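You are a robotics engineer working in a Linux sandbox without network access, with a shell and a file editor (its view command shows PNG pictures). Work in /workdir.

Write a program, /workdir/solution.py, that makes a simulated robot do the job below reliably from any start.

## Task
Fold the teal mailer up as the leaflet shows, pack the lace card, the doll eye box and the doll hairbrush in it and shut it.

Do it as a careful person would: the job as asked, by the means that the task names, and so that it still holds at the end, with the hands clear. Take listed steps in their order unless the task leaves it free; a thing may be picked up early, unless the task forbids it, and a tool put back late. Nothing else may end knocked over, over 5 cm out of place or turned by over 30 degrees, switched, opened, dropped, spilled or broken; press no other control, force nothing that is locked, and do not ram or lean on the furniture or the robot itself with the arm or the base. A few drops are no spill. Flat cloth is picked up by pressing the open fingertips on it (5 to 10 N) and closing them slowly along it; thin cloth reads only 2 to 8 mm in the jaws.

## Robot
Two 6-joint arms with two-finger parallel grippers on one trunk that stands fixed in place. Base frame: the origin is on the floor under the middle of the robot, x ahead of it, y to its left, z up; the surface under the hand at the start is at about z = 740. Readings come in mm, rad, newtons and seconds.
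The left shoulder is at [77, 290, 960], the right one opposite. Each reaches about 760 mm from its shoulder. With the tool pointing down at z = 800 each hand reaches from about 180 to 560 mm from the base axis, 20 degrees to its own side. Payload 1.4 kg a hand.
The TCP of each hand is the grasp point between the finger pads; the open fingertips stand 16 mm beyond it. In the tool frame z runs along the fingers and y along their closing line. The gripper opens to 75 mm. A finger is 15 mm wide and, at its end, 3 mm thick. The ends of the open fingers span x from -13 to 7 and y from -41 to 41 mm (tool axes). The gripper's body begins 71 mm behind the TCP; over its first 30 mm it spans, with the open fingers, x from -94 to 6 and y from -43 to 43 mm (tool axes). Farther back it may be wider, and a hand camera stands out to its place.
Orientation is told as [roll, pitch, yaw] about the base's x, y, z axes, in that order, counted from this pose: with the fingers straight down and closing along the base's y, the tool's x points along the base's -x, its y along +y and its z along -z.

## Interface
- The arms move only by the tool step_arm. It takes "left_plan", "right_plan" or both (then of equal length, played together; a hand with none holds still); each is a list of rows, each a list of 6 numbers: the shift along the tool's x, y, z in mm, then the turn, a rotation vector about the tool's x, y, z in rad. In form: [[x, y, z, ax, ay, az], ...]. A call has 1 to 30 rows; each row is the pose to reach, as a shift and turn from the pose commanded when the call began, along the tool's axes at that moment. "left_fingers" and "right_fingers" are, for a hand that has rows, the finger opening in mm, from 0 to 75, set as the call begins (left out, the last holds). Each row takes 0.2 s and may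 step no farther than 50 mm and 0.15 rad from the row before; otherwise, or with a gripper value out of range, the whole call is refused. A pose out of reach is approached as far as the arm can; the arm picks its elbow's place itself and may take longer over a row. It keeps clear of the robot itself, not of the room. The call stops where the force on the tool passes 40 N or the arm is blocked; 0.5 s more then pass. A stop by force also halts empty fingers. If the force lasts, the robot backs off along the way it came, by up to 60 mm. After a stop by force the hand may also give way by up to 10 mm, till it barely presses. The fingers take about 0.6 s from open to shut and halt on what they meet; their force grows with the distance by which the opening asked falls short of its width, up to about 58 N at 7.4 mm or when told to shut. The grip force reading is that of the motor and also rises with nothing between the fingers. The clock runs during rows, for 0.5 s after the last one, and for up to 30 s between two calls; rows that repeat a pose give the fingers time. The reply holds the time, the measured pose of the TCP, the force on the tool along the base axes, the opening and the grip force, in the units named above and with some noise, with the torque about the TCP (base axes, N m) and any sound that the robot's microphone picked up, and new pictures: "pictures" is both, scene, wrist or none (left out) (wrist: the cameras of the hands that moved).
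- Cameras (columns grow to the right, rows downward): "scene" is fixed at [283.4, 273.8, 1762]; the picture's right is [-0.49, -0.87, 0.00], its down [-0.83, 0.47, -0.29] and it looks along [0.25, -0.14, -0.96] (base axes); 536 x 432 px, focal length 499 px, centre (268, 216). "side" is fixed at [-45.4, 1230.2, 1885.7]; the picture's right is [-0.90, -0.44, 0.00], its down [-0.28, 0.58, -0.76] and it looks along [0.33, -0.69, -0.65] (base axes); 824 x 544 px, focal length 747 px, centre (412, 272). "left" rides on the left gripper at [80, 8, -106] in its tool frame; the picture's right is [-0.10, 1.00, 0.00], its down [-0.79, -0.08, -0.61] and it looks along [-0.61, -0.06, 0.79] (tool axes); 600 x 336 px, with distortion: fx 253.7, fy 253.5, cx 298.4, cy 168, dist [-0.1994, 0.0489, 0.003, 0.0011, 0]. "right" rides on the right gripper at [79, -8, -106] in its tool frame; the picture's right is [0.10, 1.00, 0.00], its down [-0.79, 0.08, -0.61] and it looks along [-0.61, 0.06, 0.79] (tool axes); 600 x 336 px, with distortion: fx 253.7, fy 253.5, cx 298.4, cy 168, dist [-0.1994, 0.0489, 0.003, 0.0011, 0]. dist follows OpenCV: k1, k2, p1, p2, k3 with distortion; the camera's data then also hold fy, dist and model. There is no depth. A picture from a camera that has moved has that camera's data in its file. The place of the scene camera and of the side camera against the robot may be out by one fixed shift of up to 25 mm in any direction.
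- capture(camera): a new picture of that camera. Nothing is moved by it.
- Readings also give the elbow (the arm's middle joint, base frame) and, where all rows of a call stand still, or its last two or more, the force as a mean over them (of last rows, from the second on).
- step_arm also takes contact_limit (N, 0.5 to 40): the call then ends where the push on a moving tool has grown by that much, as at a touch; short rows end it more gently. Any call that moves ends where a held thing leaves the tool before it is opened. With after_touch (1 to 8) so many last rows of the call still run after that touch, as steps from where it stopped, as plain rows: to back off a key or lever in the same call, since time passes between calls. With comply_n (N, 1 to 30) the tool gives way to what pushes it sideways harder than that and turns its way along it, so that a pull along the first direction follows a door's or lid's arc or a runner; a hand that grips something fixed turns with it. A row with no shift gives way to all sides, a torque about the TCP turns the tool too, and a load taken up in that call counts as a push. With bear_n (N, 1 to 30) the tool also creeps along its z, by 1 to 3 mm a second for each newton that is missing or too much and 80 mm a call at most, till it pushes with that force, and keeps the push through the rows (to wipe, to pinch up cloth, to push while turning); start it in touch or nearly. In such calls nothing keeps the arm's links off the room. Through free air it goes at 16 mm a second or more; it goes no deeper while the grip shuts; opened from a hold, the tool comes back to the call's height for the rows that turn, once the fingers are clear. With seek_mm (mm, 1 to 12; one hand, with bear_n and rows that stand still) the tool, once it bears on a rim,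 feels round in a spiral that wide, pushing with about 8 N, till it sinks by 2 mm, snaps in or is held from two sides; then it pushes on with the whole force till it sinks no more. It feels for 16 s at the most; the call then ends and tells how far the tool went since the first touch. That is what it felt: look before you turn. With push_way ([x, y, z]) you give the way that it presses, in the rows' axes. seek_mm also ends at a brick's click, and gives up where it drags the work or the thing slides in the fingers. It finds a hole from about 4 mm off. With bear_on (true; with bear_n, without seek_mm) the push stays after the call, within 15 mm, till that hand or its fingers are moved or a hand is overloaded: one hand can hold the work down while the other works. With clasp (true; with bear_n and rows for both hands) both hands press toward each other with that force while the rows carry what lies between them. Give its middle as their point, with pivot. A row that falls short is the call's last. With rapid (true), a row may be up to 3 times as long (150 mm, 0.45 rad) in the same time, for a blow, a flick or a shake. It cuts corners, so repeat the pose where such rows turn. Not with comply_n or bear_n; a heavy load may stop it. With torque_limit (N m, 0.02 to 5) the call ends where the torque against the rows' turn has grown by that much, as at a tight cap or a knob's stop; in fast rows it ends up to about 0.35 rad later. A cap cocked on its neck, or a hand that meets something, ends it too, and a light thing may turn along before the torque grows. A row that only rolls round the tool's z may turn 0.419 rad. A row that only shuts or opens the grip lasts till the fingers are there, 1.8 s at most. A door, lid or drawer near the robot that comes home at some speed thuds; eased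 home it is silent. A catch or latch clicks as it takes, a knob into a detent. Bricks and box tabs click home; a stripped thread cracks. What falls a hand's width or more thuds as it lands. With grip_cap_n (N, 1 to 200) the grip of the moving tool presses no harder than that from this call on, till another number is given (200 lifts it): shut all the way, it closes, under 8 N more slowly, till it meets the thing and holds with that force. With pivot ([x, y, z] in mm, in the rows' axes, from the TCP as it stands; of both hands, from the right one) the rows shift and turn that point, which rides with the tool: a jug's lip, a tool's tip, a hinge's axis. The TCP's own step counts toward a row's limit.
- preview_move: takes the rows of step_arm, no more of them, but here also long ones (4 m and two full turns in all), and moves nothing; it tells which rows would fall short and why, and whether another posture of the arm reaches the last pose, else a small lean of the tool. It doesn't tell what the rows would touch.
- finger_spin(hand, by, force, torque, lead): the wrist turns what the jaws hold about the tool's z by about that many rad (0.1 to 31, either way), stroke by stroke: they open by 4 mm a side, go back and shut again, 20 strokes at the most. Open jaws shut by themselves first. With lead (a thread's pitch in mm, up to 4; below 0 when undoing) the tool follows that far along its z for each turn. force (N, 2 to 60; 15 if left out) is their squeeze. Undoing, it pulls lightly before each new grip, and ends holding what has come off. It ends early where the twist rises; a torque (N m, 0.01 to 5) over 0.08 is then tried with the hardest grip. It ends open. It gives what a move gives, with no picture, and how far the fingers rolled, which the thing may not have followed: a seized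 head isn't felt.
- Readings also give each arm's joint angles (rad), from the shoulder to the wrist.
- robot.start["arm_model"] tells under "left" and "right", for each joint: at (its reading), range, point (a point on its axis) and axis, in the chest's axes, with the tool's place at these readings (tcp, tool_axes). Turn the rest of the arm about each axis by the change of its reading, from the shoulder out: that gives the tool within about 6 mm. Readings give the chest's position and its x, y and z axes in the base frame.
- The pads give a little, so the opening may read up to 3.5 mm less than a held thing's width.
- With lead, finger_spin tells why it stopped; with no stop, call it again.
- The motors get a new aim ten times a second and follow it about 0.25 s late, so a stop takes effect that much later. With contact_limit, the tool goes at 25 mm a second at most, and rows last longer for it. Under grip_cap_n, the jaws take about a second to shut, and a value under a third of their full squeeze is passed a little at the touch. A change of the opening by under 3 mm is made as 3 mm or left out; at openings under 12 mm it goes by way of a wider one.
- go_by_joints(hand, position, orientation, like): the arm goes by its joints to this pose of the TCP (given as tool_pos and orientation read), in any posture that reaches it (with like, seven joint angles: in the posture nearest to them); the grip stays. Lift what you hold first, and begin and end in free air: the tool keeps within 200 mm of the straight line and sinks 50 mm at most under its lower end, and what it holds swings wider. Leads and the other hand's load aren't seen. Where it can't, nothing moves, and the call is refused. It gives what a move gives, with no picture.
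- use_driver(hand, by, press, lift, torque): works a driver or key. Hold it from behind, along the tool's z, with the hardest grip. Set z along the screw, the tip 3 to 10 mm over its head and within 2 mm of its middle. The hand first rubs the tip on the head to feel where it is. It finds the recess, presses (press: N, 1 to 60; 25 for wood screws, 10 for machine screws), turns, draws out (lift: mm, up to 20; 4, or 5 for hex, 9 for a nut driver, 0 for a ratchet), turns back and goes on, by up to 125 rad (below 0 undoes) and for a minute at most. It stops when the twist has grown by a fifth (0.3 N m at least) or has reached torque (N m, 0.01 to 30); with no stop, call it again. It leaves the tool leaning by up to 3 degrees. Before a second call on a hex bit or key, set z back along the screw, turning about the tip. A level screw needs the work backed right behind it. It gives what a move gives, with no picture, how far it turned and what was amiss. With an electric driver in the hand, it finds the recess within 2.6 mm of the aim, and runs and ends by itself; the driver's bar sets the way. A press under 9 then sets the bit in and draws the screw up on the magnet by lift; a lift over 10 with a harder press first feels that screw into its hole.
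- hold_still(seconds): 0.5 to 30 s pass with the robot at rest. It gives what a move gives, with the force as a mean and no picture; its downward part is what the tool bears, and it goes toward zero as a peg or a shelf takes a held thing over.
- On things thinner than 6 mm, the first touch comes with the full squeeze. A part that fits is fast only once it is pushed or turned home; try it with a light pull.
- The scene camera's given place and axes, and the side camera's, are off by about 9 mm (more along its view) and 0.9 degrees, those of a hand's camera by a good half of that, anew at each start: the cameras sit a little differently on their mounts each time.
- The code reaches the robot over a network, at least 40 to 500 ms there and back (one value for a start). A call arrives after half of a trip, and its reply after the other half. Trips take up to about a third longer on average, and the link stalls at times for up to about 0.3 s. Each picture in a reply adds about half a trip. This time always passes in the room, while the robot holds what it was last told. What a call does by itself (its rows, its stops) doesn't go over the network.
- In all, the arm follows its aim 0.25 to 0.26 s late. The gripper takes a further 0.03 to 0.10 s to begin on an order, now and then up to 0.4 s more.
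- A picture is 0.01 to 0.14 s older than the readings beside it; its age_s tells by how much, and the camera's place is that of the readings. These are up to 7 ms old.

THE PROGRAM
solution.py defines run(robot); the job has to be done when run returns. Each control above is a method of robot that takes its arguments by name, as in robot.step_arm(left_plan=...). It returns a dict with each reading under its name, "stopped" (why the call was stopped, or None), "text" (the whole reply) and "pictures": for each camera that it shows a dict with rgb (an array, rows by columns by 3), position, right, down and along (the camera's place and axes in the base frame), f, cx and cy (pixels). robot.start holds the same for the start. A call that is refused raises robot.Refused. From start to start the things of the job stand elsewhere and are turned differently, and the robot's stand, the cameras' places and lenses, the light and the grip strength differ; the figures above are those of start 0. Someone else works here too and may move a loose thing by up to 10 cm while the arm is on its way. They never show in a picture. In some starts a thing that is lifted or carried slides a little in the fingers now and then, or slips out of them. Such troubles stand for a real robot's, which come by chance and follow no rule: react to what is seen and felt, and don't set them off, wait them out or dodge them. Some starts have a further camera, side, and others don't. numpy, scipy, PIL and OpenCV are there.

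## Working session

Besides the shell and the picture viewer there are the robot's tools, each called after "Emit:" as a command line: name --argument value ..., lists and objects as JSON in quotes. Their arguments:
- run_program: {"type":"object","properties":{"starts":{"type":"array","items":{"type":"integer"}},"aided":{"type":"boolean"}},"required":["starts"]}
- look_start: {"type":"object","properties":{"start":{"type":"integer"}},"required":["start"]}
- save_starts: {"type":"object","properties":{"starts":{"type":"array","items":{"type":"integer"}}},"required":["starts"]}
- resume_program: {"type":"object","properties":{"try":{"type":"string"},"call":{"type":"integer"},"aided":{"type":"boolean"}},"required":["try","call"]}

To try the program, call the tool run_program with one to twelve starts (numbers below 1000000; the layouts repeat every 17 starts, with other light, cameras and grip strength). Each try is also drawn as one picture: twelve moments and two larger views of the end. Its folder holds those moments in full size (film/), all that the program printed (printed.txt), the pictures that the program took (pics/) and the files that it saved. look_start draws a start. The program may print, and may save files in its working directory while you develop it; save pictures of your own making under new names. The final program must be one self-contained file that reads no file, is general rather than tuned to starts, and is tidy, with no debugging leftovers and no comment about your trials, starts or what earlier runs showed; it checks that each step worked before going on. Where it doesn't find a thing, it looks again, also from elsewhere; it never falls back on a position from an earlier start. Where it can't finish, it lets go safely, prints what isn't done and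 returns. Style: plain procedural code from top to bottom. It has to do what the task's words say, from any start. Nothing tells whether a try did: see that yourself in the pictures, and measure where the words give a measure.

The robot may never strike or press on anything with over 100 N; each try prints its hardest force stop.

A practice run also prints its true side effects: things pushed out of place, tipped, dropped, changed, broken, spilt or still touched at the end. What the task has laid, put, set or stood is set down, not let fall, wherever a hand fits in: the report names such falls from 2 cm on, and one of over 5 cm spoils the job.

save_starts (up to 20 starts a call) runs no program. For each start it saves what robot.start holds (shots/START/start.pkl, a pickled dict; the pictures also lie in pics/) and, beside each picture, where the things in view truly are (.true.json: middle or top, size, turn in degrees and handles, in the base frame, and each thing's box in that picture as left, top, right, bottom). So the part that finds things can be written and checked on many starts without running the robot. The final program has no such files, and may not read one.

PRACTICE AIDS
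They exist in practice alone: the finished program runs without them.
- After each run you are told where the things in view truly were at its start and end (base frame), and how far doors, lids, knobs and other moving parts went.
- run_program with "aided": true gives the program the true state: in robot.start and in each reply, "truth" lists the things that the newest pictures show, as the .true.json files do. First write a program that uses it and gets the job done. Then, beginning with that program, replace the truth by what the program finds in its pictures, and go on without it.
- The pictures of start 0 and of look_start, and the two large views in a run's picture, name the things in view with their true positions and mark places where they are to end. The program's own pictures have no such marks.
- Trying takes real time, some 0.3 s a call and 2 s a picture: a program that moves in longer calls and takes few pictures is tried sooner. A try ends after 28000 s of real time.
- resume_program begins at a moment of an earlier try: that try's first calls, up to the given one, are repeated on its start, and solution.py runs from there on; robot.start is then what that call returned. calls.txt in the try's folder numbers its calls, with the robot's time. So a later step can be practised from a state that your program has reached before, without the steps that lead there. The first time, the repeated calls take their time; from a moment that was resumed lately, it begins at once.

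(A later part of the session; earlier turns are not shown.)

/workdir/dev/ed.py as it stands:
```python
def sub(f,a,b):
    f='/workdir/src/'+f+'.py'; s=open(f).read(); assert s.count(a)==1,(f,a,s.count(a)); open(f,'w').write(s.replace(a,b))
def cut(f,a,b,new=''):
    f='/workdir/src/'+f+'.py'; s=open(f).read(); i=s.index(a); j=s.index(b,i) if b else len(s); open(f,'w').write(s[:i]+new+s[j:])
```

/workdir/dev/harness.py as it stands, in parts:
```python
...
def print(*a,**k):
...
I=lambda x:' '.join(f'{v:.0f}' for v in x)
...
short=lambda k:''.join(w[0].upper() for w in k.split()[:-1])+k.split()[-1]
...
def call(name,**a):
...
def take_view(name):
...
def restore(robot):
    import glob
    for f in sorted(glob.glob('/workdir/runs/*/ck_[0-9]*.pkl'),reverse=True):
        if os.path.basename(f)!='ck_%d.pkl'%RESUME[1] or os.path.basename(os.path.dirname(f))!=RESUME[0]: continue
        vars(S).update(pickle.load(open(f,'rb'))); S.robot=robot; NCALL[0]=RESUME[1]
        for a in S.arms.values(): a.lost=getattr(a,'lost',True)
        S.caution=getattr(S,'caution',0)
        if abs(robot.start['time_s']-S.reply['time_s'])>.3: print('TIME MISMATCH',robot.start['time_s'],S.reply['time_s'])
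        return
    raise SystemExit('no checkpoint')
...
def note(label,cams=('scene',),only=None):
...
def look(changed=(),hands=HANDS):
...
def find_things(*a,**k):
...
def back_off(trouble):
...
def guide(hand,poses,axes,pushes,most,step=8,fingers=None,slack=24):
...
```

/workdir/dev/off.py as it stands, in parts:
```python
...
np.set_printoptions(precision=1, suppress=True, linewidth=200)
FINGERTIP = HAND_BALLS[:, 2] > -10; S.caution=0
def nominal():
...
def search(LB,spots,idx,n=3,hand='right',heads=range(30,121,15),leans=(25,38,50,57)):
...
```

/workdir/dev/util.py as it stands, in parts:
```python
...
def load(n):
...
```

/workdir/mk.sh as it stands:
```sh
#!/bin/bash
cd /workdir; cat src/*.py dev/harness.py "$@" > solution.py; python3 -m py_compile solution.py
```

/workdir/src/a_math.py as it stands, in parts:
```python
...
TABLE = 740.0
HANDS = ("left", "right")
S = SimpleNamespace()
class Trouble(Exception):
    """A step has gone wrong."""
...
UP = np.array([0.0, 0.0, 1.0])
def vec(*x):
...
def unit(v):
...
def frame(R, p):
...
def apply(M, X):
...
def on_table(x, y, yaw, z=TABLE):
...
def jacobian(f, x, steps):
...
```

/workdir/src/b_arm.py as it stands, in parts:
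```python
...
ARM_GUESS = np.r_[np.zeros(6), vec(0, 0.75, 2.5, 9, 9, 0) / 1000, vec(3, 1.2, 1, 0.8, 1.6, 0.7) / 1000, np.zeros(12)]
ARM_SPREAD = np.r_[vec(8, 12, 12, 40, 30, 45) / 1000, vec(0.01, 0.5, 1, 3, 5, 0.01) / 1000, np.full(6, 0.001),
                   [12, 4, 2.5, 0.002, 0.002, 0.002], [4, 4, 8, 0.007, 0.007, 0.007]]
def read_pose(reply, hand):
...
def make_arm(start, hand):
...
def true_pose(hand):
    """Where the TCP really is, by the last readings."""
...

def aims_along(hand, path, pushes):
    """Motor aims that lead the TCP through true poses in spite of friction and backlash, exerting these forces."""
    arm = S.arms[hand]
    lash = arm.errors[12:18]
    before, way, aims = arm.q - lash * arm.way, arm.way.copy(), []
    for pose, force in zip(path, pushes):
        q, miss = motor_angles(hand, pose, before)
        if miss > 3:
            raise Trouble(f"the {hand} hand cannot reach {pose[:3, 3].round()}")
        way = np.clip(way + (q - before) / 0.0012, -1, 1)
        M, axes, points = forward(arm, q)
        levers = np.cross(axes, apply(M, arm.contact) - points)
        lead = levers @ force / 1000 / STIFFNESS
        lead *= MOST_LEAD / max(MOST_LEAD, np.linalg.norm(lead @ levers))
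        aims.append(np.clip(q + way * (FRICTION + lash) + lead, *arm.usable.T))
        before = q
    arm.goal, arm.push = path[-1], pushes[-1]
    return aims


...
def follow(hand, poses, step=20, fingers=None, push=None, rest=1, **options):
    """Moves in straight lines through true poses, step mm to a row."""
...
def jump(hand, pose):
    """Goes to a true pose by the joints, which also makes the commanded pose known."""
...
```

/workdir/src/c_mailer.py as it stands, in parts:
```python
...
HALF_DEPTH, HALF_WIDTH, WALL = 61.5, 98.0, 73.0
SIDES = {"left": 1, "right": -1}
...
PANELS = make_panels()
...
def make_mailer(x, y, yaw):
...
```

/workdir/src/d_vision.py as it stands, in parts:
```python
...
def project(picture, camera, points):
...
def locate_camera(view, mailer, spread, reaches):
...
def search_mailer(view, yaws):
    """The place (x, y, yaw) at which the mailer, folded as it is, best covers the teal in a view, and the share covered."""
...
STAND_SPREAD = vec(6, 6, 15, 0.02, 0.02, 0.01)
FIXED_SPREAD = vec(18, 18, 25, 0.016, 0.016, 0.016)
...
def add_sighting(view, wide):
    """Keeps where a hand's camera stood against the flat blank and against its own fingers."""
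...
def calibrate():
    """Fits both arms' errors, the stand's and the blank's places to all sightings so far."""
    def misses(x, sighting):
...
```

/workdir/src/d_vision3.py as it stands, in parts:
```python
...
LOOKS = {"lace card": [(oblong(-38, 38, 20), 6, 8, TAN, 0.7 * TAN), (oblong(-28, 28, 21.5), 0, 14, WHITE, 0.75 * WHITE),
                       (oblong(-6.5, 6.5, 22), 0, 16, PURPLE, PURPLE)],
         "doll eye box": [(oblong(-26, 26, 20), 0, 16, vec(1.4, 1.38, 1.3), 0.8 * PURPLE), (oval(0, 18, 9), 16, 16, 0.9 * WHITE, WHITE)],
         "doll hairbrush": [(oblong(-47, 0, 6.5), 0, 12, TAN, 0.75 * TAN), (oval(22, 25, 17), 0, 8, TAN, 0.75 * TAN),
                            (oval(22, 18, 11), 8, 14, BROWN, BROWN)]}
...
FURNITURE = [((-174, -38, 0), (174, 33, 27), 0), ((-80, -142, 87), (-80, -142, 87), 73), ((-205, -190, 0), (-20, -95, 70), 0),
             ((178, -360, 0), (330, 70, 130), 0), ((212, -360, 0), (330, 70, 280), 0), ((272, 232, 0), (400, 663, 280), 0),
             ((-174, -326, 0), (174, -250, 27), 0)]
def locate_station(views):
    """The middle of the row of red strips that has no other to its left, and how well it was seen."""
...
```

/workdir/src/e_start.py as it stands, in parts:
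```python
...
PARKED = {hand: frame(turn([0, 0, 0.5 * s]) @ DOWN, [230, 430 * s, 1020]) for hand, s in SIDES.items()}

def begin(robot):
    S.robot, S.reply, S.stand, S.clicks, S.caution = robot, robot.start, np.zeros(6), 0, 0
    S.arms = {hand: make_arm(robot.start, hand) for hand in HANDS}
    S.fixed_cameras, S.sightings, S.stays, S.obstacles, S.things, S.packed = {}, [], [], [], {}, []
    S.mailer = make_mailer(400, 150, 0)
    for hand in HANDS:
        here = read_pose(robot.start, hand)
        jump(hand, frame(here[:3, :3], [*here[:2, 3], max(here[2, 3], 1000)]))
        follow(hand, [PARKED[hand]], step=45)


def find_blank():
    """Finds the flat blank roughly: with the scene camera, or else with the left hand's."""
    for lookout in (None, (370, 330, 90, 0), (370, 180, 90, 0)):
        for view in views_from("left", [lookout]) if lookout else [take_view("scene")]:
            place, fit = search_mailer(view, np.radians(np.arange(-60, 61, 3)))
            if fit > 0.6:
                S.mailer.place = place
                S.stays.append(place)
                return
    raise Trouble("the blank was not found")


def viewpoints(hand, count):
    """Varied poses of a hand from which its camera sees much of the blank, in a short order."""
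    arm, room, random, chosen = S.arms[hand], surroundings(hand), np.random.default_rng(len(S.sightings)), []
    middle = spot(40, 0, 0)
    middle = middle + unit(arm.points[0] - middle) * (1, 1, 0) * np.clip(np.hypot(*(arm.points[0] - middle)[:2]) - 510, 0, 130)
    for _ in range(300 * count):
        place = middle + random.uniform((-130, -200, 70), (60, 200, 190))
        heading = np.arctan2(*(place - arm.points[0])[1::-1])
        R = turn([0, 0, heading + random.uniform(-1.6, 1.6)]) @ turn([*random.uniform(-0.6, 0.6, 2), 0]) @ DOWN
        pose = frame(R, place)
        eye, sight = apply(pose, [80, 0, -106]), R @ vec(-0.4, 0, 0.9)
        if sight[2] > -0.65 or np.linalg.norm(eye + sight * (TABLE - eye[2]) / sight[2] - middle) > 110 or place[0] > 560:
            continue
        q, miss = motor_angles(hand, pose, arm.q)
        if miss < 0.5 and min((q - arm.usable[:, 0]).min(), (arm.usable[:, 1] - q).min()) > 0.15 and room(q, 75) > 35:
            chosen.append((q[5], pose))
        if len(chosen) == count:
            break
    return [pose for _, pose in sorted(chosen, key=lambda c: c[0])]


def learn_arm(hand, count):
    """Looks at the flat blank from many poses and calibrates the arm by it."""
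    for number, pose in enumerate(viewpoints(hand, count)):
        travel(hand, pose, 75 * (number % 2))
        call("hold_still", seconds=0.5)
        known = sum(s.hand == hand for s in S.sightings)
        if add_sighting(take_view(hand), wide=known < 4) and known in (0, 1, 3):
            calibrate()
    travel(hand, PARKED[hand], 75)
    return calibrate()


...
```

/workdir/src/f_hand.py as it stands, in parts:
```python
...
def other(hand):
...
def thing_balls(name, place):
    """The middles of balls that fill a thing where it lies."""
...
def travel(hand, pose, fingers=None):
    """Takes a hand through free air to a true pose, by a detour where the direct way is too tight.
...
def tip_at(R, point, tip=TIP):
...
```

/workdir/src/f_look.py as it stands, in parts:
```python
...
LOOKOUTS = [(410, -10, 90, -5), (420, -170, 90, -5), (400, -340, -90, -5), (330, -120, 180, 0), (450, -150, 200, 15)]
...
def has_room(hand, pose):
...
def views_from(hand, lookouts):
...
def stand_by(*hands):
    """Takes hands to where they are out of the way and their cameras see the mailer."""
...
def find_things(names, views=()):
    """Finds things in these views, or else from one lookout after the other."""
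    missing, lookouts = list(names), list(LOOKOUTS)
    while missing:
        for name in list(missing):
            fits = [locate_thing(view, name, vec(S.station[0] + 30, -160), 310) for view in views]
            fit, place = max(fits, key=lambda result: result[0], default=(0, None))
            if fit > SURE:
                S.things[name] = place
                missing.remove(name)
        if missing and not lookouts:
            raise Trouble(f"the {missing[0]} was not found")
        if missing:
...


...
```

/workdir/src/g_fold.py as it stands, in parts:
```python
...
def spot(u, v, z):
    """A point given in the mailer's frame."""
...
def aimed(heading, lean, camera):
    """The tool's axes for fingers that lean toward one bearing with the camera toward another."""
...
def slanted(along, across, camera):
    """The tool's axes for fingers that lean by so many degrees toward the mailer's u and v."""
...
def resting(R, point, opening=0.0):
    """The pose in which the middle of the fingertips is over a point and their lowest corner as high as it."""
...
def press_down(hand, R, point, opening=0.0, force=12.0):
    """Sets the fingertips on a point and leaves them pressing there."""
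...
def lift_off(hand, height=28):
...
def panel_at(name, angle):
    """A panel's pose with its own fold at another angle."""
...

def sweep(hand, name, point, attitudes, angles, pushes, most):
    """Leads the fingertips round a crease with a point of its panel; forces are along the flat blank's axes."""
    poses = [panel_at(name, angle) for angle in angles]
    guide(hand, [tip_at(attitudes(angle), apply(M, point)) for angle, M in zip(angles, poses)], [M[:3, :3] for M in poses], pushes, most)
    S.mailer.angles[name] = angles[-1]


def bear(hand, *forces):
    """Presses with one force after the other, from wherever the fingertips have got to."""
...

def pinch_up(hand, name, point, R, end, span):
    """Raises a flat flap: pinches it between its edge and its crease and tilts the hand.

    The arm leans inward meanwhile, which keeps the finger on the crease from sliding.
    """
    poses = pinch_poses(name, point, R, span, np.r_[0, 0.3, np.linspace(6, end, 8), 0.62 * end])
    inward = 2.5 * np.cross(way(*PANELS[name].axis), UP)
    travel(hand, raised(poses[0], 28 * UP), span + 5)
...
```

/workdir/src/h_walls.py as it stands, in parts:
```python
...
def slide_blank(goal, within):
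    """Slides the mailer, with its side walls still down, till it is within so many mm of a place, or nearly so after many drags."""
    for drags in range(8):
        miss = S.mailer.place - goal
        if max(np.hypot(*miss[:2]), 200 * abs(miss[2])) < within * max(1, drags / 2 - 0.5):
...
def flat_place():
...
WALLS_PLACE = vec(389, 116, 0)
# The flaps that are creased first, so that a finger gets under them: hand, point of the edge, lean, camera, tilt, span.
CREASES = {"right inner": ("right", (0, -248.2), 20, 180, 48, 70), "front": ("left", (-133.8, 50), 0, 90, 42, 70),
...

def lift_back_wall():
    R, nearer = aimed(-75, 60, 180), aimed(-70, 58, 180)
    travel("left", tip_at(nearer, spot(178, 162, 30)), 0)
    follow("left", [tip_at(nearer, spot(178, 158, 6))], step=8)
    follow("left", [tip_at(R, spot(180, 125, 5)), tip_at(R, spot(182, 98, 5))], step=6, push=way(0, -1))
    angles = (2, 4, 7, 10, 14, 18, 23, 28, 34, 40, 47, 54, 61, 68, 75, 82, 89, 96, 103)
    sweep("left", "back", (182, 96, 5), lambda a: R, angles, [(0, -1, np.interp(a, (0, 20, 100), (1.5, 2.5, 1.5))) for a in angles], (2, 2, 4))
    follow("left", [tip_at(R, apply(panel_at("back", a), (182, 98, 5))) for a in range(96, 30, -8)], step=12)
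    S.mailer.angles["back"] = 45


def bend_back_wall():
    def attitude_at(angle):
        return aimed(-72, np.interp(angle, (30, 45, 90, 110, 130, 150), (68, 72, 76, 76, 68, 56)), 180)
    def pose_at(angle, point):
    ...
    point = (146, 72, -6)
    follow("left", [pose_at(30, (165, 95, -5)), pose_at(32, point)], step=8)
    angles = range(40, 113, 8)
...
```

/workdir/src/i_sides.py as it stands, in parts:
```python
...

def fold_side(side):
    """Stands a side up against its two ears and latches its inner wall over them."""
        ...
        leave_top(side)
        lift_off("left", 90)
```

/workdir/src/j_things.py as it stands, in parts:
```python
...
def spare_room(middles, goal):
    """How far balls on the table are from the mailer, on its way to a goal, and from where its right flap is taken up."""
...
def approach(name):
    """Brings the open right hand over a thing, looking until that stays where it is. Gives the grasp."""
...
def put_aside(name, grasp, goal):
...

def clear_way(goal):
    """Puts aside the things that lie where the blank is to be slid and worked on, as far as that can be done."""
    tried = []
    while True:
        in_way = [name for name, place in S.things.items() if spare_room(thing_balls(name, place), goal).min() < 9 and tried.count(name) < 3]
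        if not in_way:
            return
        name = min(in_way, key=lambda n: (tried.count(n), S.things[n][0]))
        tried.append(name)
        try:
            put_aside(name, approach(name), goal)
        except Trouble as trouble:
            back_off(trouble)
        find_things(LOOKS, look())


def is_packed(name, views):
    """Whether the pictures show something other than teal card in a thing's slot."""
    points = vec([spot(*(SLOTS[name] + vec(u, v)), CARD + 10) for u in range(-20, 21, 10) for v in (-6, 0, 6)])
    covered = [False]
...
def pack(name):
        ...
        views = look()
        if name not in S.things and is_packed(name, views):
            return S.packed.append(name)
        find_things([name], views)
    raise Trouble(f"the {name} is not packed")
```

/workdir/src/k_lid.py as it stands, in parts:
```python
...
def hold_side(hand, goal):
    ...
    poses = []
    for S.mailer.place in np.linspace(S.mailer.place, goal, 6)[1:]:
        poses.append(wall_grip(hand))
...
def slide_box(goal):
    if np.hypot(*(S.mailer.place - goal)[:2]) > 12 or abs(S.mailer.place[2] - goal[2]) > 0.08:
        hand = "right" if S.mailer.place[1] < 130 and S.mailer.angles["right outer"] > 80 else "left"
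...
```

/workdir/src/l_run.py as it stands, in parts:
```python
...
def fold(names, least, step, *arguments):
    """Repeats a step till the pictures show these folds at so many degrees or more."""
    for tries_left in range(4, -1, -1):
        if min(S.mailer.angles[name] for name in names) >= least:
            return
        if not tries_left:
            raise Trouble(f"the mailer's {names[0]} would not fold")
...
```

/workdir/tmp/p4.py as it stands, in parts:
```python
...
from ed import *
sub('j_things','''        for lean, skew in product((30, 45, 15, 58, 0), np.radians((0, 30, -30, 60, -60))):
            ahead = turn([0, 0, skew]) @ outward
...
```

```bash
cd /workdir && sed -n '100,237p' src/d_vision.py
```

```text
    fall[~np.where(outline, (bright[:, 20:] > 45) & (far < 0.45 * inner), near < 0.72 * inner) | (inner < 0.19)] = -1
    best = (fall / (1 + (offsets[10:-10] / (2 * reach)) ** 2)).argmax(1)
    found = fall[np.arange(len(best)), best] > np.where(outline[:, 0], 8, 6)
    seen, panels = pixels + step_place(offsets, teal, best)[:, None] * normals, RIM_PANEL[chosen][keep]
    return SimpleNamespace(panel=panels[found], flat=flat[keep][found], seen=seen[found], normals=normals[found], expected=panels,
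                           trust=np.where(outline[found, 0], 1, 0.4))


def rim_misses(view, camera, poses, rims):
    stack = poses[rims.panel]
    points = np.einsum("nij,nj->ni", stack[:, :3, :3], rims.flat) + stack[:, :3, 3]
    return ((project(view.picture, camera, points) - rims.seen) * rims.normals).sum(1)


def fit_pose(pose, find, misses, spread, reaches):
    """Refines a camera's pose by edges; gives it with the information (inverse covariance) that the edges hold."""
    x, information, good = np.zeros(6), np.zeros((6, 6)), 0
    for reach in reaches:
        edges = find(pose @ nudge(x), reach)
        if len(edges.seen) < 12:
            return pose, np.zeros((6, 6)), 0
        for _ in range(4):
            r, Jm = jacobian(lambda y: misses(pose @ nudge(y), edges), x, spread * 1e-3)
            weights = 1 / (1 + (r / (reach / 7)) ** 2) / (reach / 4) ** 2
            information = Jm.T @ (Jm * weights[:, None])
            x = x - np.linalg.solve(information + np.diag(spread ** -2.0), Jm.T @ (weights * r) + x / spread ** 2)
        good = int((abs(r) < 0.6).sum())
    return pose @ nudge(x), information, good


def locate_camera(view, mailer, spread, reaches):
    poses = vec(list(panel_poses(mailer).values()))
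    return fit_pose(view.camera, lambda camera, reach: find_rims(view, camera, mailer, reach),
                    lambda camera, rims: rim_misses(view, camera, poses, rims), spread, reaches)


def find_fingers(view, mount, reach):
    """Where the fingers' edges lie in a hand's picture, within reach pixels of where this mount has them."""
    lines = [(0, 1, 8, (0, 1, 0)), (1, 2, 8, (0, 1, 0)), (0, 3, 1, (0, 0, 1))]
    if view.opening > 20:
        lines += [(3, 4, 3, (0, -1, 0)), (4, 5, 8, (0, -1, 0))]
    rows = []
    for a, b, count, outward in lines:
        along = FINGER_CORNERS[b] - FINGER_CORNERS[a]
        for t in np.linspace(0, 1, count + 2)[1:-1]:
            rows += [vec([FINGER_CORNERS[a] + t * along + (0, view.opening / 2, 0), unit(along), outward]) * (1, s, 1) for s in (-1, 1)]
    points, tangents, outward = vec(rows).transpose(1, 0, 2)
    pixels, normals = picture_normals(view, mount, points, tangents, outward)
    offsets, bright = profiles(view.bright, pixels, normals, reach)
    level = np.log(np.nan_to_num(bright) + 25)
    rise = np.where(bright[:, 6:-14] < 75, (level[:, 4:] - level[:, :-4])[:, 8:-8], 0)
    best = rise.argmax(1)
    found = rise[np.arange(len(best)), best] > 0.3
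    seen = pixels + step_place(offsets, -bright, best)[:, None] * normals
    return SimpleNamespace(points=points[found], seen=seen[found], normals=normals[found])


def locate_mount(view):
    arm = S.arms[view.name]
    return fit_pose(true_mount(arm), lambda mount, reach: find_fingers(view, mount, reach),
                    lambda mount, e: ((project(view.picture, mount, e.points) - e.seen) * e.normals).sum(1),
                    ARM_SPREAD[24:], (20, 12, 6, 3, 3))


def search_mailer(view, yaws):
    """The place (x, y, yaw) at which the mailer, folded as it is, best covers the teal in a view, and the share covered."""
    corner, size, pitch, eye = vec(-250, -900), (1500, 1800), 5.0, view.camera[:3, 3]
    score = from_above(view, np.where(view.tint > 0.25, 1, -0.15).astype(np.float32) * view.free, corner, size, pitch=pitch)
    best = -np.inf, None
    for yaw in yaws:
        shape, place = np.zeros((161, 161), np.float32), S.mailer.place[:2]
        for name, pose in panel_poses(SimpleNamespace(place=(*place, yaw), angles=S.mailer.angles)).items():
            rays = apply(pose, np.pad(PANELS[name].outline, ((0, 0), (0, 1)))) - eye
            cells = ((eye + rays * (TABLE - eye[2]) / rays[:, 2:])[:, :2] - place) / pitch + 80
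            cv2.fillPoly(shape, [np.round(cells[:, ::-1]).astype(np.int32)], 1.0)
        rim = cv2.dilate(shape, np.ones((9, 9))) - shape
        _, value, _, (column, row) = cv2.minMaxLoc(cv2.matchTemplate(score, shape - rim, cv2.TM_CCORR) / shape.sum())
        if value > best[0]:
            best = value, vec(*(corner + pitch * (vec(row, column) + 80)), yaw)
    return best[1], best[0]


# ---------------------------------------------------------------- calibrating

STAND_SPREAD = vec(6, 6, 15, 0.02, 0.02, 0.01)
FIXED_SPREAD = vec(18, 18, 25, 0.016, 0.016, 0.016)
POSE_NOISE = vec(0.3, 0.3, 0.3, 0.0012, 0.0012, 0.0012)


def whitener(information, noise):
    """A matrix that scales a pose's miss to unit spread, given the edges' information and the model's own noise."""
    covariance = np.linalg.inv(information + np.diag((300 * noise) ** -2.0)) + np.diag(noise ** 2)
    return np.linalg.cholesky(np.linalg.inv(covariance)).T


def add_sighting(view, wide):
    """Keeps where a hand's camera stood against the flat blank and against its own fingers."""
    spread = vec(12, 12, 12, 0.04, 0.04, 0.04) if wide else vec(5, 5, 5, 0.015, 0.015, 0.015)
    camera, information, good = locate_camera(view, S.mailer, spread, (36, 24, 14, 8, 4, 3, 3) if wide else (16, 8, 4, 3, 3))
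    mount, mount_information, mount_good = locate_mount(view)
    if good < 60:
        return False
    S.sightings.append(SimpleNamespace(
        hand=view.name, q=view.q, way=view.way, torques=view.torques, stay=len(S.stays) - 1,
        camera=inverse(on_table(*S.mailer.place)) @ camera, white=whitener(information, POSE_NOISE),
        mount=mount, mount_white=whitener(mount_information * (mount_good > 20), 5 * POSE_NOISE)))
    return True


def calibrate():
    """Fits both arms' errors, the stand's and the blank's places to all sightings so far."""
    def misses(x, sighting):
        arm = S.arms[sighting.hand]
        errors, stand, place = x[:30], x[30:36], x[36:]
        mount = arm.mount @ nudge(errors[24:])
        tool = base_pose(arm, errors, stand) @ forward(arm, link_angles(errors, sighting.q, sighting.way, sighting.torques))[0]
        return np.r_[sighting.white @ twist_of(inverse(on_table(*place) @ sighting.camera) @ tool @ mount),
                     sighting.mount_white @ twist_of(inverse(sighting.mount) @ mount)]

    x = np.r_[S.arms["left"].errors, S.arms["right"].errors, S.stand, np.ravel(S.stays)]
    guess = np.r_[ARM_GUESS, ARM_GUESS, np.zeros(6), np.ravel(S.stays)]
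    spread = np.r_[ARM_SPREAD, ARM_SPREAD, STAND_SPREAD, [40, 40, 0.2] * len(S.stays)]
    for _ in range(3):
        normal, slope, sizes = np.diag(spread ** -2.0), (x - guess) / spread ** 2, []
        for sighting in S.sightings:
            used = np.r_[30 * HANDS.index(sighting.hand) + np.arange(30), 60:66, 66 + 3 * sighting.stay + np.arange(3)]
            r, Jm = jacobian(lambda y: misses(y, sighting), x[used], spread[used] * 1e-3)
            weights = np.repeat([1 / (1 + (part ** 2).sum() / 40) for part in (r[:6], r[6:])], 6)
            normal[np.ix_(used, used)] += Jm.T @ (Jm * weights[:, None])
            slope[used] += Jm.T @ (weights * r)
            sizes.append((np.linalg.norm(r[:6]), np.linalg.norm(r[6:])))
        x = x - np.linalg.solve(normal, slope)
    S.arms["left"].errors, S.arms["right"].errors, S.stand = x[:30], x[30:60], x[60:66]
    S.stays = list(x[66:].reshape(-1, 3))
    S.mailer.place = S.stays[-1].copy()
    return vec(sizes)
```

```bash
cd /workdir && cat > tmp/u5.py <<'E'
exec(open('/workdir/dev/off.py').read())
import os,re
for d in sorted(glob.glob('/workdir/runs/0[6-9]*_start*')):
    if not os.path.exists(d+'/out.txt'): continue
    m=re.search(r'ready (\d+).*ck (\d+)',open(d+'/out.txt').read())
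    if not m: continue
    vars(S).update(pickle.load(open(d+f'/ck_{m.group(2)}.pkl','rb'))); z=calibrate()
    L=pickle.load(open(d+'/log.pkl','rb'))['log']; last={}; moves=[]
    for e in L:
        for t in e['r'].get('truth',[]):
            if t['name'] in LOOKS or t['name']=='teal mailer':
                c=vec(t['centre'][:2]); 
                if t['name'] in last and np.linalg.norm(c-last[t['name']])>8 and e['n']<=int(m.group(2))+14: moves.append((e['n'],t['name'][-5:],int(np.linalg.norm(c-last[t['name']]))))
                last[t['name']]=c
    print(os.path.basename(d),m.group(1),len(S.stays),np.sort(z[:,0])[-3:],'base x',S.arms['left'].errors[18].round(),S.arms['right'].errors[18].round(),moves)
E
python3 tmp/u5.py
```

```text
084_start1 24 1 [2.  2.6 3. ] base x 1.0 -1.0 [(107, 'e box', 192)]
084_start3 24 1 [2.7 2.8 2.9] base x -1.0 1.0 [(108, 'e box', 385), (109, 'e box', 10)]
084_start4 23 1 [2.9 3.  3.2] base x 4.0 -4.0 [(108, ' card', 123)]
084_start6 24 1 [2.1 2.2 2.2] base x -2.0 2.0 [(109, 'e box', 198)]
084_start7 24 1 [3.2 4.3 5.6] base x -3.0 3.0 [(107, ' card', 103)]
084_start8 23 1 [2.5 3.7 3.8] base x 10.0 -10.0 [(107, 'brush', 78), (108, 'brush', 8)]
086_start0 24 1 [2.3 2.4 2.8] base x 7.0 -7.0 [(106, 'e box', 69)]
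086_start1 24 1 [1.9 2.  2.8] base x 1.0 -1.0 [(107, 'e box', 188)]
086_start2 24 1 [2.8 2.8 4.2] base x -10.0 10.0 [(107, 'e box', 215), (108, 'e box', 8), (110, 'e box', 8)]
086_start3 24 1 [2.3 2.3 2.6] base x -1.0 1.0 [(98, 'e box', 50), (108, 'e box', 406), (110, 'e box', 8)]
086_start5 24 1 [2.4 2.7 3.9] base x -1.0 1.0 [(106, 'ailer', 84)]
086_start8 24 1 [2.8 3.3 3.9] base x 9.0 -9.0 [(108, 'brush', 78)]
091_start10 24 1 [2.6 2.7 2.7] base x 1.0 -1.0 [(107, ' card', 235), (108, ' card', 155)]
091_start11 24 1 [4.1 5.1 6. ] base x -8.0 8.0 [(106, ' card', 55)]
091_start12 24 1 [2.2 2.3 2.6] base x -1.0 1.0 [(106, 'ailer', 93)]
091_start14 24 1 [1.9 2.2 2.4] base x 1.0 -1.0 [(110, 'e box', 88)]
091_start9 24 1 [2.8 2.9 5.1] base x -2.0 2.0 [(108, ' card', 238), (109, ' card', 9)]
```

```bash
cd /workdir && cat > tmp/e1.py <<'E'
import sys; sys.path.insert(0,'dev')
from ed import *
sub('g_fold','def pinch_up(hand, name, point, R, end, span):','def pinch_up(hand, name, point, R, end, span, lean_in):')
sub('g_fold','The arm leans inward meanwhile, which keeps the finger on the crease from sliding.','The arm may lean inward meanwhile with some N, which keeps the finger on the crease from sliding.')
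sub('g_fold','inward = 2.5 * np.cross','inward = lean_in * np.cross')
sub('g_fold','''def sweep(hand, name, point, attitudes, angles, pushes, most):
    """Leads the fingertips round a crease with a point of its panel; forces are along the flat blank's axes."""
    poses = [panel_at(name, angle) for angle in angles]
    guide(hand, [tip_at(attitudes(angle), apply(M, point)) for angle, M in zip(angles, poses)], [M[:3, :3] for M in poses], pushes, most)
''','''def sweep(hand, name, points, attitudes, angles, pushes, most):
    """Leads the fingertips round a crease with a point of its panel, or one for each angle; forces are along the flat blank's axes."""
    poses = [panel_at(name, angle) for angle in angles]
    tips = map(apply, poses, np.broadcast_to(points, (len(poses), 3)))
    guide(hand, list(map(tip_at, map(attitudes, angles), tips)), [M[:3, :3] for M in poses], pushes, most)
''')
cut('h_walls','# The flaps that are creased','def lift_back_wall','''# The flaps that are creased first, so that a finger gets under them: hand, point of the edge, lean, camera and pinch_up's figures.
CREASES = {"right inner": ("right", (0, -248.2), 20, 180, 48, 70, 0), "front": ("left", (-133.8, 50), 0, 90, 42, 70, 0),
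           "left inner": ("left", (0, 248.2), 0, 180, 55, 70, 0), "left wing": ("left", (205, 149.9), 35, 180, 60, 64, 2)}


def crease(name):
    hand, point, lean, camera, *figures = CREASES[name]
    slide_blank(flat_place(), 9)
    pinch_up(hand, name, point, aimed(0, lean, camera), *figures)


''')
cut('h_walls','    angles = (2, 4, 7, 10','def bend_back_wall','''    angles = (2, 4, 7, 10, 14, 18, 23, 28, 34, 40, 47, 54, 61, 68, 75, 82, 89, 96, 103)
    points = [(182, np.interp(a, (10, 60), (96, 82)), np.interp(a, (10, 60), (5, -4))) for a in angles]
    sweep("left", "back", points, lambda a: R, angles, [(0, -1, np.interp(a, (0, 20, 100), (1.5, 2.5, 1.5))) for a in angles], (2, 2, 4))
    follow("left", [tip_at(R, apply(panel_at("back", a), points[-1])) for a in range(96, 30, -8)], step=12)
    S.mailer.angles["back"] = 45


''')
sub('h_walls','def lift_back_wall():\n','def lift_back_wall():\n    """Slips the shut fingers under the left wing, then behind the lid, and carries the lid and the back wall up."""\n')
sub('h_walls','[pose_at(30, (165, 95, -5)), pose_at(32, point)]','[pose_at(32, (165, 82, -5)), pose_at(32, point)]')
sub('h_walls','''    for drags in range(8):
''','''    goal = goal + S.aside
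    for drags in range(8):
''')
sub('k_lid','np.linspace(S.mailer.place, goal, 6)','np.linspace(S.mailer.place, goal + S.aside, 6)')
sub('k_lid','np.hypot(*(S.mailer.place - goal)[:2]) > 12','np.hypot(*(S.mailer.place - goal - S.aside)[:2]) > 12')
sub('b_arm','''def aims_along(''','''def out_of_reach(hand, pose):
    """The trouble of a pose out of reach; for the next try the mailer is to lie a little nearer or farther."""
    away = (pose[:3, 3] - S.arms[hand].points[0]) * (1, 1, 0)
    S.aside = np.clip(S.aside + 7 * unit(away) * np.sign(360 - np.linalg.norm(away)), -15, 15)
    return Trouble(f"the {hand} hand cannot reach {pose[:3, 3].round()}")


def aims_along(''')
sub('b_arm','''            raise Trouble(f"the {hand} hand cannot reach {pose[:3, 3].round()}")
        way''','''            raise out_of_reach(hand, pose)
        way''')
sub('f_hand','raise Trouble(f"the {hand} hand cannot reach {pose[:3, 3].round()}")','raise out_of_reach(hand, pose)')
sub('l_run','''    for tries_left in range(4, -1, -1):
        if min(S.mailer.angles[name] for name in names) >= least:
            return
''','''    for tries_left in range(5, -1, -1):
        if min(S.mailer.angles[name] for name in names) >= least:
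            S.aside = np.zeros(3)
            return
''')
sub('j_things','''        if name not in S.things and is_packed(name, views):
''','''        if name not in S.things and is_packed(name, views):
            S.aside = np.zeros(3)
''')
sub('f_look','for view in views]\n            fit, place = max','for view in views if view.name != "left"]\n            fit, place = max')
sub('f_look','"""Finds things in these views, or else from one lookout after the other."""','"""Finds things in these views (but the left hand\'s, which is too far off), or else from one lookout after the other."""')
cut('j_things','def clear_way(','def is_packed','''def clear_way(goal):
    """Puts aside the things that lie where the blank is to be slid and worked on, as far as that can be done."""
    def in_way():
        return [name for name, place in S.things.items() if spare_room(thing_balls(name, place), goal).min() < 9 and tried.count(name) < 3]

    tried = []
    while in_way():
        name = min(in_way(), key=lambda n: (tried.count(n), S.things[n][0]))
        try:
            grasp = approach(name)
            if name in in_way():
                put_aside(name, grasp, goal)
        except Trouble as trouble:
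            back_off(trouble)
        tried.append(name)
        find_things(LOOKS, look())


''')
# calibration: one place of the blank, redone if it has moved
sub('d_vision',' stay=len(S.stays) - 1,','')
sub('d_vision',"\"\"\"Fits both arms' errors, the stand's and the blank's places to all sightings so far.\"\"\"","\"\"\"Fits both arms' errors, the stand's and the blank's place to all sightings so far. Tells how many of each hand agree.\"\"\"")
cut('d_vision','    x = np.r_[S.arms["left"].errors',None,'''    x = np.r_[S.arms["left"].errors, S.arms["right"].errors, S.stand, S.mailer.place]
    guess = np.r_[ARM_GUESS, ARM_GUESS, np.zeros(6), S.mailer.place]
    spread = np.r_[ARM_SPREAD, ARM_SPREAD, STAND_SPREAD, 40, 40, 0.2]
    for _ in range(3):
        normal, slope, agreeing = np.diag(spread ** -2.0), (x - guess) / spread ** 2, dict.fromkeys(HANDS, 0)
        for sighting in S.sightings:
            used = np.r_[30 * HANDS.index(sighting.hand) + np.arange(30), 60:69]
            r, Jm = jacobian(lambda y: misses(y, sighting), x[used], spread[used] * 1e-3)
            weights = np.repeat([1 / (1 + (part ** 2).sum() / 40) for part in (r[:6], r[6:])], 6)
            normal[np.ix_(used, used)] += Jm.T @ (Jm * weights[:, None])
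            slope[used] += Jm.T @ (weights * r)
            agreeing[sighting.hand] += np.linalg.norm(r[:6]) < 9
        x = x - np.linalg.solve(normal, slope)
    S.arms["left"].errors, S.arms["right"].errors, S.stand, S.mailer.place = np.split(x, (30, 60, 66))
    return agreeing


''')
cut('e_start','def begin(','def viewpoints','''def begin(robot):
    S.robot, S.reply, S.stand, S.clicks, S.caution, S.aside = robot, robot.start, np.zeros(6), 0, 0, np.zeros(3)
    S.arms = {hand: make_arm(robot.start, hand) for hand in HANDS}
    S.fixed_cameras, S.obstacles, S.things, S.packed = {}, [], {}, []
    S.mailer = make_mailer(400, 150, 0)
    for hand in HANDS:
        S.arms[hand].goal = read_pose(robot.start, hand)


def park(hand):
    here = true_pose(hand)
    jump(hand, frame(here[:3, :3], [*here[:2, 3], max(here[2, 3], 1000)]))
    travel(hand, PARKED[hand], 75)


def find_blank(scene):
    """Finds the flat blank roughly: in the scene camera's view, or else with the left hand's."""
    for lookout in (None, (370, 330, 90, 0), (370, 180, 90, 0)):
        for view in views_from("left", [lookout]) if lookout else [scene]:
            place, fit = search_mailer(view, np.radians(np.arange(-60, 61, 3)))
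            if fit > 0.6:
                S.mailer.place = place
                return
    raise Trouble("the blank was not found")


''')
cut('e_start','def learn_arm(',None,'''def learn_arm(hand):
    """Looks at the flat blank from many poses and calibrates the arm by it."""
    for count in (12, 6, 6):
        for number, pose in enumerate(viewpoints(hand, count)):
            if has_room(hand, pose):
                travel(hand, pose, 75 * (number % 2))
                call("hold_still", seconds=0.5)
                known = sum(s.hand == hand for s in S.sightings)
                if add_sighting(take_view(hand), wide=known < 4) and known in (0, 1, 3):
                    calibrate()
        if calibrate()[hand] >= 10:
            return travel(hand, PARKED[hand], 75)
    raise Trouble(f"the {hand} hand's pictures of the blank do not agree")


def learn_robot():
    """Calibrates both arms and the scene camera on the flat blank, which has to lie still meanwhile."""
    S.sightings, S.stand = [], np.zeros(6)
    for hand in HANDS:
        S.arms[hand].errors = ARM_GUESS.copy()
        park(hand)
    before = take_view("scene")
    find_blank(before)
    for hand in HANDS:
        learn_arm(hand)
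    cameras = [locate_camera(view, S.mailer, FIXED_SPREAD, (30, 20, 12, 6, 3, 3))[0] for view in (before, take_view("scene"))]
    corners = apply(on_table(*S.mailer.place), np.pad(PANELS["floor"].outline, ((0, 0), (0, 1))))
    if abs(project(before.picture, cameras[0], corners) - project(before.picture, cameras[1], corners)).max() > 2:
        raise Trouble("the blank has been moved")
    S.fixed_cameras["scene"] = cameras[1]


def survey_table():
    """Finds the other work on the table, which is to be kept clear of, and the things."""
    views = [take_view("scene")] + views_from("right", LOOKOUTS[:3])
    S.station, fit = locate_station(views)
    if fit < 0.3:
        raise Trouble("the other work on the table was not made out")
    S.obstacles = [(vec(low) + (*S.station, TABLE), vec(high) + (*S.station, TABLE), skin) for low, high, skin in FURNITURE]
    find_things(LOOKS, views)


def get_ready():
    for step in (learn_robot, survey_table):
        for tries_left in (2, 1, 0):
            try:
                step()
                break
            except Trouble as trouble:
                if not tries_left:
                    raise
                back_off(trouble)


''')
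E
python3 tmp/e1.py; grep -n "stays" src/*.py dev/harness.py; sed -i "s/        S.caution=getattr(S,'caution',0)/        S.caution=getattr(S,'caution',0); S.aside=getattr(S,'aside',np.zeros(3))/" dev/harness.py; sed -i 's/; S.caution=0$/; S.caution=0; S.aside=np.zeros(3)/' dev/off.py; sed -n 1,45p src/d_vision.py; sed -n 40,92p src/a_math.py | grep -n "def " 
```

```text
src/j_things.py:108:    """Brings the open right hand over a thing, looking until that stays where it is. Gives the grasp."""
# ---------------------------------------------------------------- seeing

# A finger's edges as its camera sees them (tool frame, y from the finger's inner face).
FINGER_CORNERS = vec([[7.22, 2.24, 8.31], [7.24, 7.37, -20.41], [7.68, 21.58, -48.43],
                      [8.73, -0.86, 12.37], [-4.54, -1.52, 10.53], [-45.29, 0.97, -34.16]])


def project(picture, camera, points):
    local = (np.asarray(points, float) - camera[:3, 3]) @ camera[:3, :3]
    depth = np.maximum(local[..., 2], 1e-3)
    x, y = np.clip(local[..., 0] / depth, -9, 9), np.clip(local[..., 1] / depth, -9, 9)
    if "dist" in picture:
        k1, k2, p1, p2, k3 = picture["dist"]
        r = x * x + y * y
        grow = 1 + r * (k1 + r * (k2 + r * k3))
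        x, y = x * grow + 2 * p1 * x * y + p2 * (r + 2 * x * x), y * grow + p1 * (r + 2 * y * y) + 2 * p2 * x * y
    return np.stack([picture["f"] * x + picture["cx"], picture.get("fy", picture["f"]) * y + picture["cy"]], -1)


def take_view(name):
    """A new picture, with what is known of its camera's place and of where the arms hide things."""
    view = SimpleNamespace(name=name, picture=call("capture", camera=name)["pictures"][name])
    if name in HANDS:
        arm = S.arms[name]
        view.q, view.way, view.opening = arm.q.copy(), arm.way.copy(), S.reply[name + "_grip_width"]
        view.torques = weight_torques(arm, arm.q)
        view.camera = true_pose(name) @ true_mount(arm)
    else:
        view.camera = S.fixed_cameras.setdefault(name, camera_pose(view.picture))
    return develop(view, [arm_balls(hand, arm.q, S.reply[hand + "_grip_width"]) for hand, arm in S.arms.items()])


def develop(view, arms):
    rgb = view.picture["rgb"].astype(np.float32)
    view.teal, view.bright = (rgb[..., 1] + rgb[..., 2]) / 2 - rgb[..., 0], rgb[..., 1]
    view.tint, view.free = view.teal / (view.bright + 12), np.ones(rgb.shape[:2], np.float32)
    for middles, radii in arms:
        local = apply(inverse(view.camera), middles)
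        seen = (unit(local)[:, 2] > 0.47) & (local[:, 2] > radii + 20)
        sizes = view.picture["f"] * (radii[seen] + (3.5 if view.name in HANDS else 12)) / local[seen, 2]
        for pixel, size in zip(project(view.picture, view.camera, middles[seen]), sizes):
            cv2.circle(view.free, pixel.round().astype(int).tolist(), int(size), 0, -1)
    return view


1:def turn(rotvec):
5:def rotvec_of(R):
9:def frame(R, p):
15:def inverse(M):
19:def apply(M, X):
23:def nudge(x):
28:def twist_of(M):
32:def on_table(x, y, yaw, z=TABLE):
36:def raised(pose, shift):
40:def squared_up(R):
45:def wrap(angle, period=2 * np.pi):
49:def jacobian(f, x, steps):
```

```bash
cd /workdir && cat > dev/x.py <<'E'
RESUME=('091_start12',953)
def tops(l): print(' ',l,[(short(k),t['now']) for k,t in TRUTH.items() if k.endswith(('top','lid')) and t['n']==NCALL[0]],'F',S.reply[H+'_contact_force'],I(here(H)),'lead %d'%np.linalg.norm(S.arms[H].commanded[:3,3]-read_pose(S.reply,H)[:3,3]))
def main():
    global H
    QUIET[0]=False
    for H in ('right','left'):
        s=SIDES[H]; R=aimed(0,0,180) if has_room(H,resting(aimed(0,0,180),spot(0,94*s,120))) else aimed(-90*s,20,180)
        press_down(H,R,spot(0,93.5*s,WALL+3),force=8); tops('8')
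        for f in (14,20,26,32): bear(H,-f*UP); tops(f)
        bear(H,-10*UP); tops(10)
        lift_off(H); tops('off'); stand_by(H)
    note('end',('scene','left','right'),('top','inner','lid'))
E
./mk.sh dev/x.py
```

```text
(no output)
```

Emit:
resume_program --try "091_start12" --call 953 --aided true

```text
start 12: the program ran to its end; ended at 1647 s after 25 calls; force stops 0; side effects: none; picture: runs/097_start12/film.png
truly, at the start (base frame, mm): teal mailer middle [407.0, 8.0, 741.0], turned -77.0 degrees; lace card middle [377.0, -324.0, 748.0], turned 111.0 degrees; teal mailer inside top [411.0, 9.0, 743.0], turned -77.0 degrees; doll eye box middle [564.0, -299.0, 748.0], turned 157.0 degrees; doll hairbrush middle [640.0, -166.0, 748.0], turned -87.0 degrees; teal mailer left front ear middle [285.0, 106.0, 741.0], turned to -0.0 degrees (shut 90.0, open 0.0); teal mailer front wall middle [312.0, -14.0, 741.0], turned to 0.0 degrees (shut 90.0, open 0.0); teal mailer left outer wall middle [376.0, 140.0, 741.0], turned to 0.0 degrees (shut 90.0, open 0.0); teal mailer left wall top middle [367.0, 179.0, 741.0], turned to 0.0 degrees (shut 90.0, open 0.0); teal mailer right front ear middle [340.0, -133.0, 741.0], turned to -0.0 degrees (shut 90.0, open 0.0); teal mailer left inner wall middle [358.0, 217.0, 741.0], turned to 0.0 degrees (shut 90.0, open 0.0); teal mailer left back ear middle [473.0, 149.0, 741.0], turned to 0.0 degrees (shut 90.0, open 0.0); teal mailer back wall middle [502.0, 30.0, 741.0], turned to -0.0 degrees (shut 90.0, open 0.0); pinned hair strip middle [385.0, -408.0, 756.0], turned -180.0 degrees; teal mailer right outer wall middle [437.0, -123.0, 741.0], turned to -0.0 degrees (shut 90.0,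 open 0.0); pinned hair strip middle [441.0, -408.0, 756.0], turned -180.0 degrees
truly, at the end (base frame, mm): teal mailer middle [403.0, 82.0, 741.0], turned -99.0 degrees; teal mailer inside top [407.0, 81.0, 743.0], turned -99.0 degrees; doll eye box middle [391.0, 36.0, 751.0], turned 171.0 degrees; doll hairbrush middle [400.0, 77.0, 751.0], turned 171.0 degrees; teal mailer right wall top middle [388.0, -12.0, 814.0], turned to 93.3 degrees (shut 90.0, open 0.0); teal mailer left wall top middle [418.0, 176.0, 815.0], turned to 86.7 degrees (shut 90.0, open 0.0); teal mailer right lid wing middle [391.0, -4.0, 785.0], turned to 90.6 degrees (shut 90.0, open 0.0); teal mailer right outer wall middle [388.0, -15.0, 778.0], turned to 89.6 degrees (shut 90.0, open 0.0); teal mailer right front ear middle [355.0, -7.0, 777.0], turned to 89.6 degrees (shut 90.0, open 0.0); teal mailer right inner wall middle [389.0, -8.0, 778.0], turned to 86.1 degrees (shut 90.0, open 0.0); teal mailer left front ear middle [385.0, 181.0, 777.0], turned to 89.6 degrees (shut 90.0, open 0.0); teal mailer left lid wing middle [418.0, 166.0, 785.0], turned to 94.4 degrees (shut 90.0, open 0.0); teal mailer right back ear middle [421.0, -17.0, 776.0], turned to 89.6 degrees (shut 90.0, open 0.0); teal mailer left outer wall middle [419.0, 179.0, 778.0], turned to 89.6 degrees (shut 90.0, open 0.0); teal mailer left inner wall middle [418.0, 172.0, 779.0], turned to 92.7 degrees (shut 90.0, open 0.0); teal mailer lid middle [404.0, 82.0, 812.0], turned to 91.1 degrees (shut 90.0, open 0.0)
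truly, parts that move: teal mailer left front ear turns from 90 (shut) to 0 (open) degrees: -0 at the start, -15 to 169.7 on the way, 89.6 at the end; teal mailer front wall turns from 90 (shut) to 0 (open) degrees: 0 at the start, -0.1 to 144 on the way, 89.4 at the end; teal mailer left outer wall turns from 90 (shut) to 0 (open) degrees: 0 at the start, -0.1 to 91.9 on the way, 89.6 at the end; teal mailer left wall top turns from 90 (shut) to 0 (open) degrees: 0 at the start, -0.8 to 90.9 on the way, 86.7 at the end; teal mailer right front ear turns from 90 (shut) to 0 (open) degrees: -0 at the start, -19.7 to 165.9 on the way, 89.6 at the end; teal mailer left inner wall turns from 90 (shut) to 0 (open) degrees: 0 at the start, 0 to 137.1 on the way, 92.7 at the end; teal mailer left back ear turns from 90 (shut) to 0 (open) degrees: 0 at the start, -19.9 to 164.3 on the way, 89.6 at the end; teal mailer back wall turns from 90 (shut) to 0 (open) degrees: -0 at the start, -0.1 to 146 on the way, 91 at the end
  8 [('Rtop', 76.8), ('lid', 91.2)] F [1.6, 1.7, 11.0] -0 -94 75 lead 33
  14 [('Rtop', 76.9), ('lid', 91.2)] F [1.9, 1.5, 13.3] -0 -94 75 lead 42
  20 [('Rtop', 80.6), ('lid', 91.2)] F [-2.2, -2.1, 19.6] -0 -93 73 lead 64
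  26 [('Rtop', 94.2), ('lid', 91.2)] F [1.7, 1.9, 24.1] -1 -95 70 lead 74
  32 [('Rtop', 94.3), ('lid', 91.2)] F [3.3, 2.1, 28.7] -2 -94 69 lead 88
  10 [('Rtop', 94.3), ('lid', 91.1)] F [1.4, -0.3, 10.8] -0 -93 74 lead 35
  off [('Rtop', 93.4), ('lid', 91.1)] F [-0.7, -1.3, -1.8] 0 -94 101 lead 9
  8 [('Rtop', 93.4), ('lid', 91.1), ('Ltop', 86.7)] F [3.0, -1.5, 10.8] -1 94 74 lead 24
  14 [('Rtop', 93.4), ('lid', 91.1), ('Ltop', 86.7)] F [3.4, -1.4, 12.9] -2 94 74 lead 28
  20 [('Rtop', 93.4), ('lid', 91.1), ('Ltop', 86.8)] F [-1.7, 0.4, 18.8] -2 93 73 lead 47
  26 [('Rtop', 93.4), ('lid', 91.1), ('Ltop', 86.8)] F [1.2, -0.6, 23.7] -2 93 72 lead 55
  32 [('Rtop', 93.4), ('lid', 91.1), ('Ltop', 87.7)] F [-1.4, 0.8, 30.2] -5 94 67 lead 69
  10 [('Rtop', 93.4), ('lid', 91.1), ('Ltop', 87.7)] F [2.4, -1.0, 12.1] -2 93 74 lead 26
  off [('Rtop', 93.3), ('lid', 91.1), ('Ltop', 86.7)] F [-0.1, 0.7, -1.5] -2 95 102 lead 8
  end [978] 403 82 741 y-9 t0 Linner=93 Ltop=87 lid=91 Rinner=86 Rtop=93
real 23 cpu 1 sim 1646.9
```

```bash
cd /workdir && cat > tmp/e1.py <<'E'
import sys; sys.path.insert(0,'dev')
from ed import *
sub('i_sides','''def fold_side(side):''','''def press_top(side):
    """Presses the top of a latched side flat with the fingertips."""
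    stand_by(other(side))
    press_down(side, slanted(0, -12 * SIDES[side], 90 * SIDES[side]), spot(-8, 96 * SIDES[side], WALL + 3), force=8)
    bear(side, *np.outer((14, 20, 26, 10), -UP))
    lift_off(side)


def fold_side(side):''')
sub('i_sides','''        lift_off("left", 90)
''','''        lift_off("left", 90)
    if S.clicks:
        press_top(side)
''')
E
python3 tmp/e1.py; echo > dev/x.py; ./mk.sh dev/x.py
```

```text
(no output)
```

Emit:
run_program --starts '[13]' --aided true

```text
start 13: the program ran to its end; ended at 382 s after 255 calls; force stops 0; side effects: none; picture: runs/098_start13/film.png
truly, at the start (base frame, mm): teal mailer middle [378.0, 228.0, 741.0], turned -120.0 degrees; lace card middle [400.0, -86.0, 748.0], turned -155.0 degrees; teal mailer inside top [381.0, 226.0, 743.0], turned -120.0 degrees; doll eye box middle [277.0, -79.0, 748.0], turned 139.0 degrees; doll hairbrush middle [546.0, -107.0, 748.0], turned -177.0 degrees; pinned hair strip middle [341.0, -496.0, 756.0], turned 0.0 degrees; pinned hair strip middle [397.0, -496.0, 756.0], turned 0.0 degrees; pinned hair strip middle [285.0, -496.0, 756.0], turned 0.0 degrees; pinned hair strip middle [453.0, -496.0, 756.0], turned 0.0 degrees; pinned hair strip middle [509.0, -496.0, 756.0], turned 0.0 degrees; teal mailer right outer wall middle [311.0, 111.0, 741.0], turned to -0.0 degrees (shut 90.0, open 0.0); teal mailer right front ear middle [233.0, 170.0, 741.0], turned to -0.0 degrees (shut 90.0, open 0.0); pinned hair strip middle [565.0, -496.0, 756.0], turned 0.0 degrees; teal mailer right wall top middle [291.0, 76.0, 741.0], turned to 0.0 degrees (shut 90.0, open 0.0); cracked eye middle [350.0, -690.0, 757.0], turned -90.0 degrees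; teal mailer front wall middle [293.0, 277.0, 741.0], turned to 0.0 degrees (shut 90.0, open 0.0)
truly, at the end (base frame, mm): teal mailer middle [378.0, 228.0, 741.0], turned -120.0 degrees; lace card middle [400.0, -86.0, 748.0], turned -155.0 degrees; teal mailer inside top [381.0, 226.0, 743.0], turned -120.0 degrees; doll eye box middle [277.0, -79.0, 748.0], turned 139.0 degrees; doll hairbrush middle [546.0, -107.0, 748.0], turned -177.0 degrees; teal mailer right front ear middle [233.0, 170.0, 741.0], turned to -0.0 degrees (shut 90.0, open 0.0); teal mailer right outer wall middle [311.0, 111.0, 741.0], turned to -0.0 degrees (shut 90.0, open 0.0); teal mailer right wall top middle [291.0, 76.0, 741.0], turned to 0.0 degrees (shut 90.0, open 0.0); teal mailer right inner wall middle [271.0, 42.0, 741.0], turned to 0.0 degrees (shut 90.0, open 0.0); teal mailer front wall middle [293.0, 277.0, 741.0], turned to 0.0 degrees (shut 90.0, open 0.0); teal mailer right back ear middle [401.0, 74.0, 741.0], turned to 0.0 degrees (shut 90.0, open 0.0); teal mailer back wall middle [463.0, 179.0, 741.0], turned to -0.0 degrees (shut 90.0, open 0.0); teal mailer left front ear middle [355.0, 382.0, 741.0], turned to -0.0 degrees (shut 90.0, open 0.0); teal mailer left outer wall middle [445.0, 345.0, 741.0], turned to 0.0 degrees (shut 90.0, open 0.0); teal mailer right lid wing middle [490.0, 32.0, 741.0], turned to 0.0 degrees (shut 90.0, open 0.0); teal mailer lid middle [546.0, 131.0, 741.0], turned to -0.0 degrees (shut 90.0, open 0.0)
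truly, parts that move: teal mailer right outer wall turns from 90 (shut) to 0 (open) degrees: -0 at the start, -0 to -0 on the way, -0 at the end; teal mailer right front ear turns from 90 (shut) to 0 (open) degrees: -0 at the start, -0 to -0 on the way, -0 at the end; teal mailer right wall top turns from 90 (shut) to 0 (open) degrees: 0 at the start, 0 to 0 on the way, 0 at the end; teal mailer front wall turns from 90 (shut) to 0 (open) degrees: 0 at the start, 0 to 0 on the way, 0 at the end; teal mailer left front ear turns from 90 (shut) to 0 (open) degrees: -0 at the start, -0 to -0 on the way, -0 at the end; teal mailer left outer wall turns from 90 (shut) to 0 (open) degrees: 0 at the start, 0 to 0 on the way, 0 at the end; teal mailer left wall top turns from 90 (shut) to 0 (open) degrees: 0 at the start, 0 to 0 on the way, 0 at the end; teal mailer left inner wall turns from 90 (shut) to 0 (open) degrees: 0 at the start, 0 to 0 on the way, 0 at the end
real 152 cpu 19 sim 382.2
```

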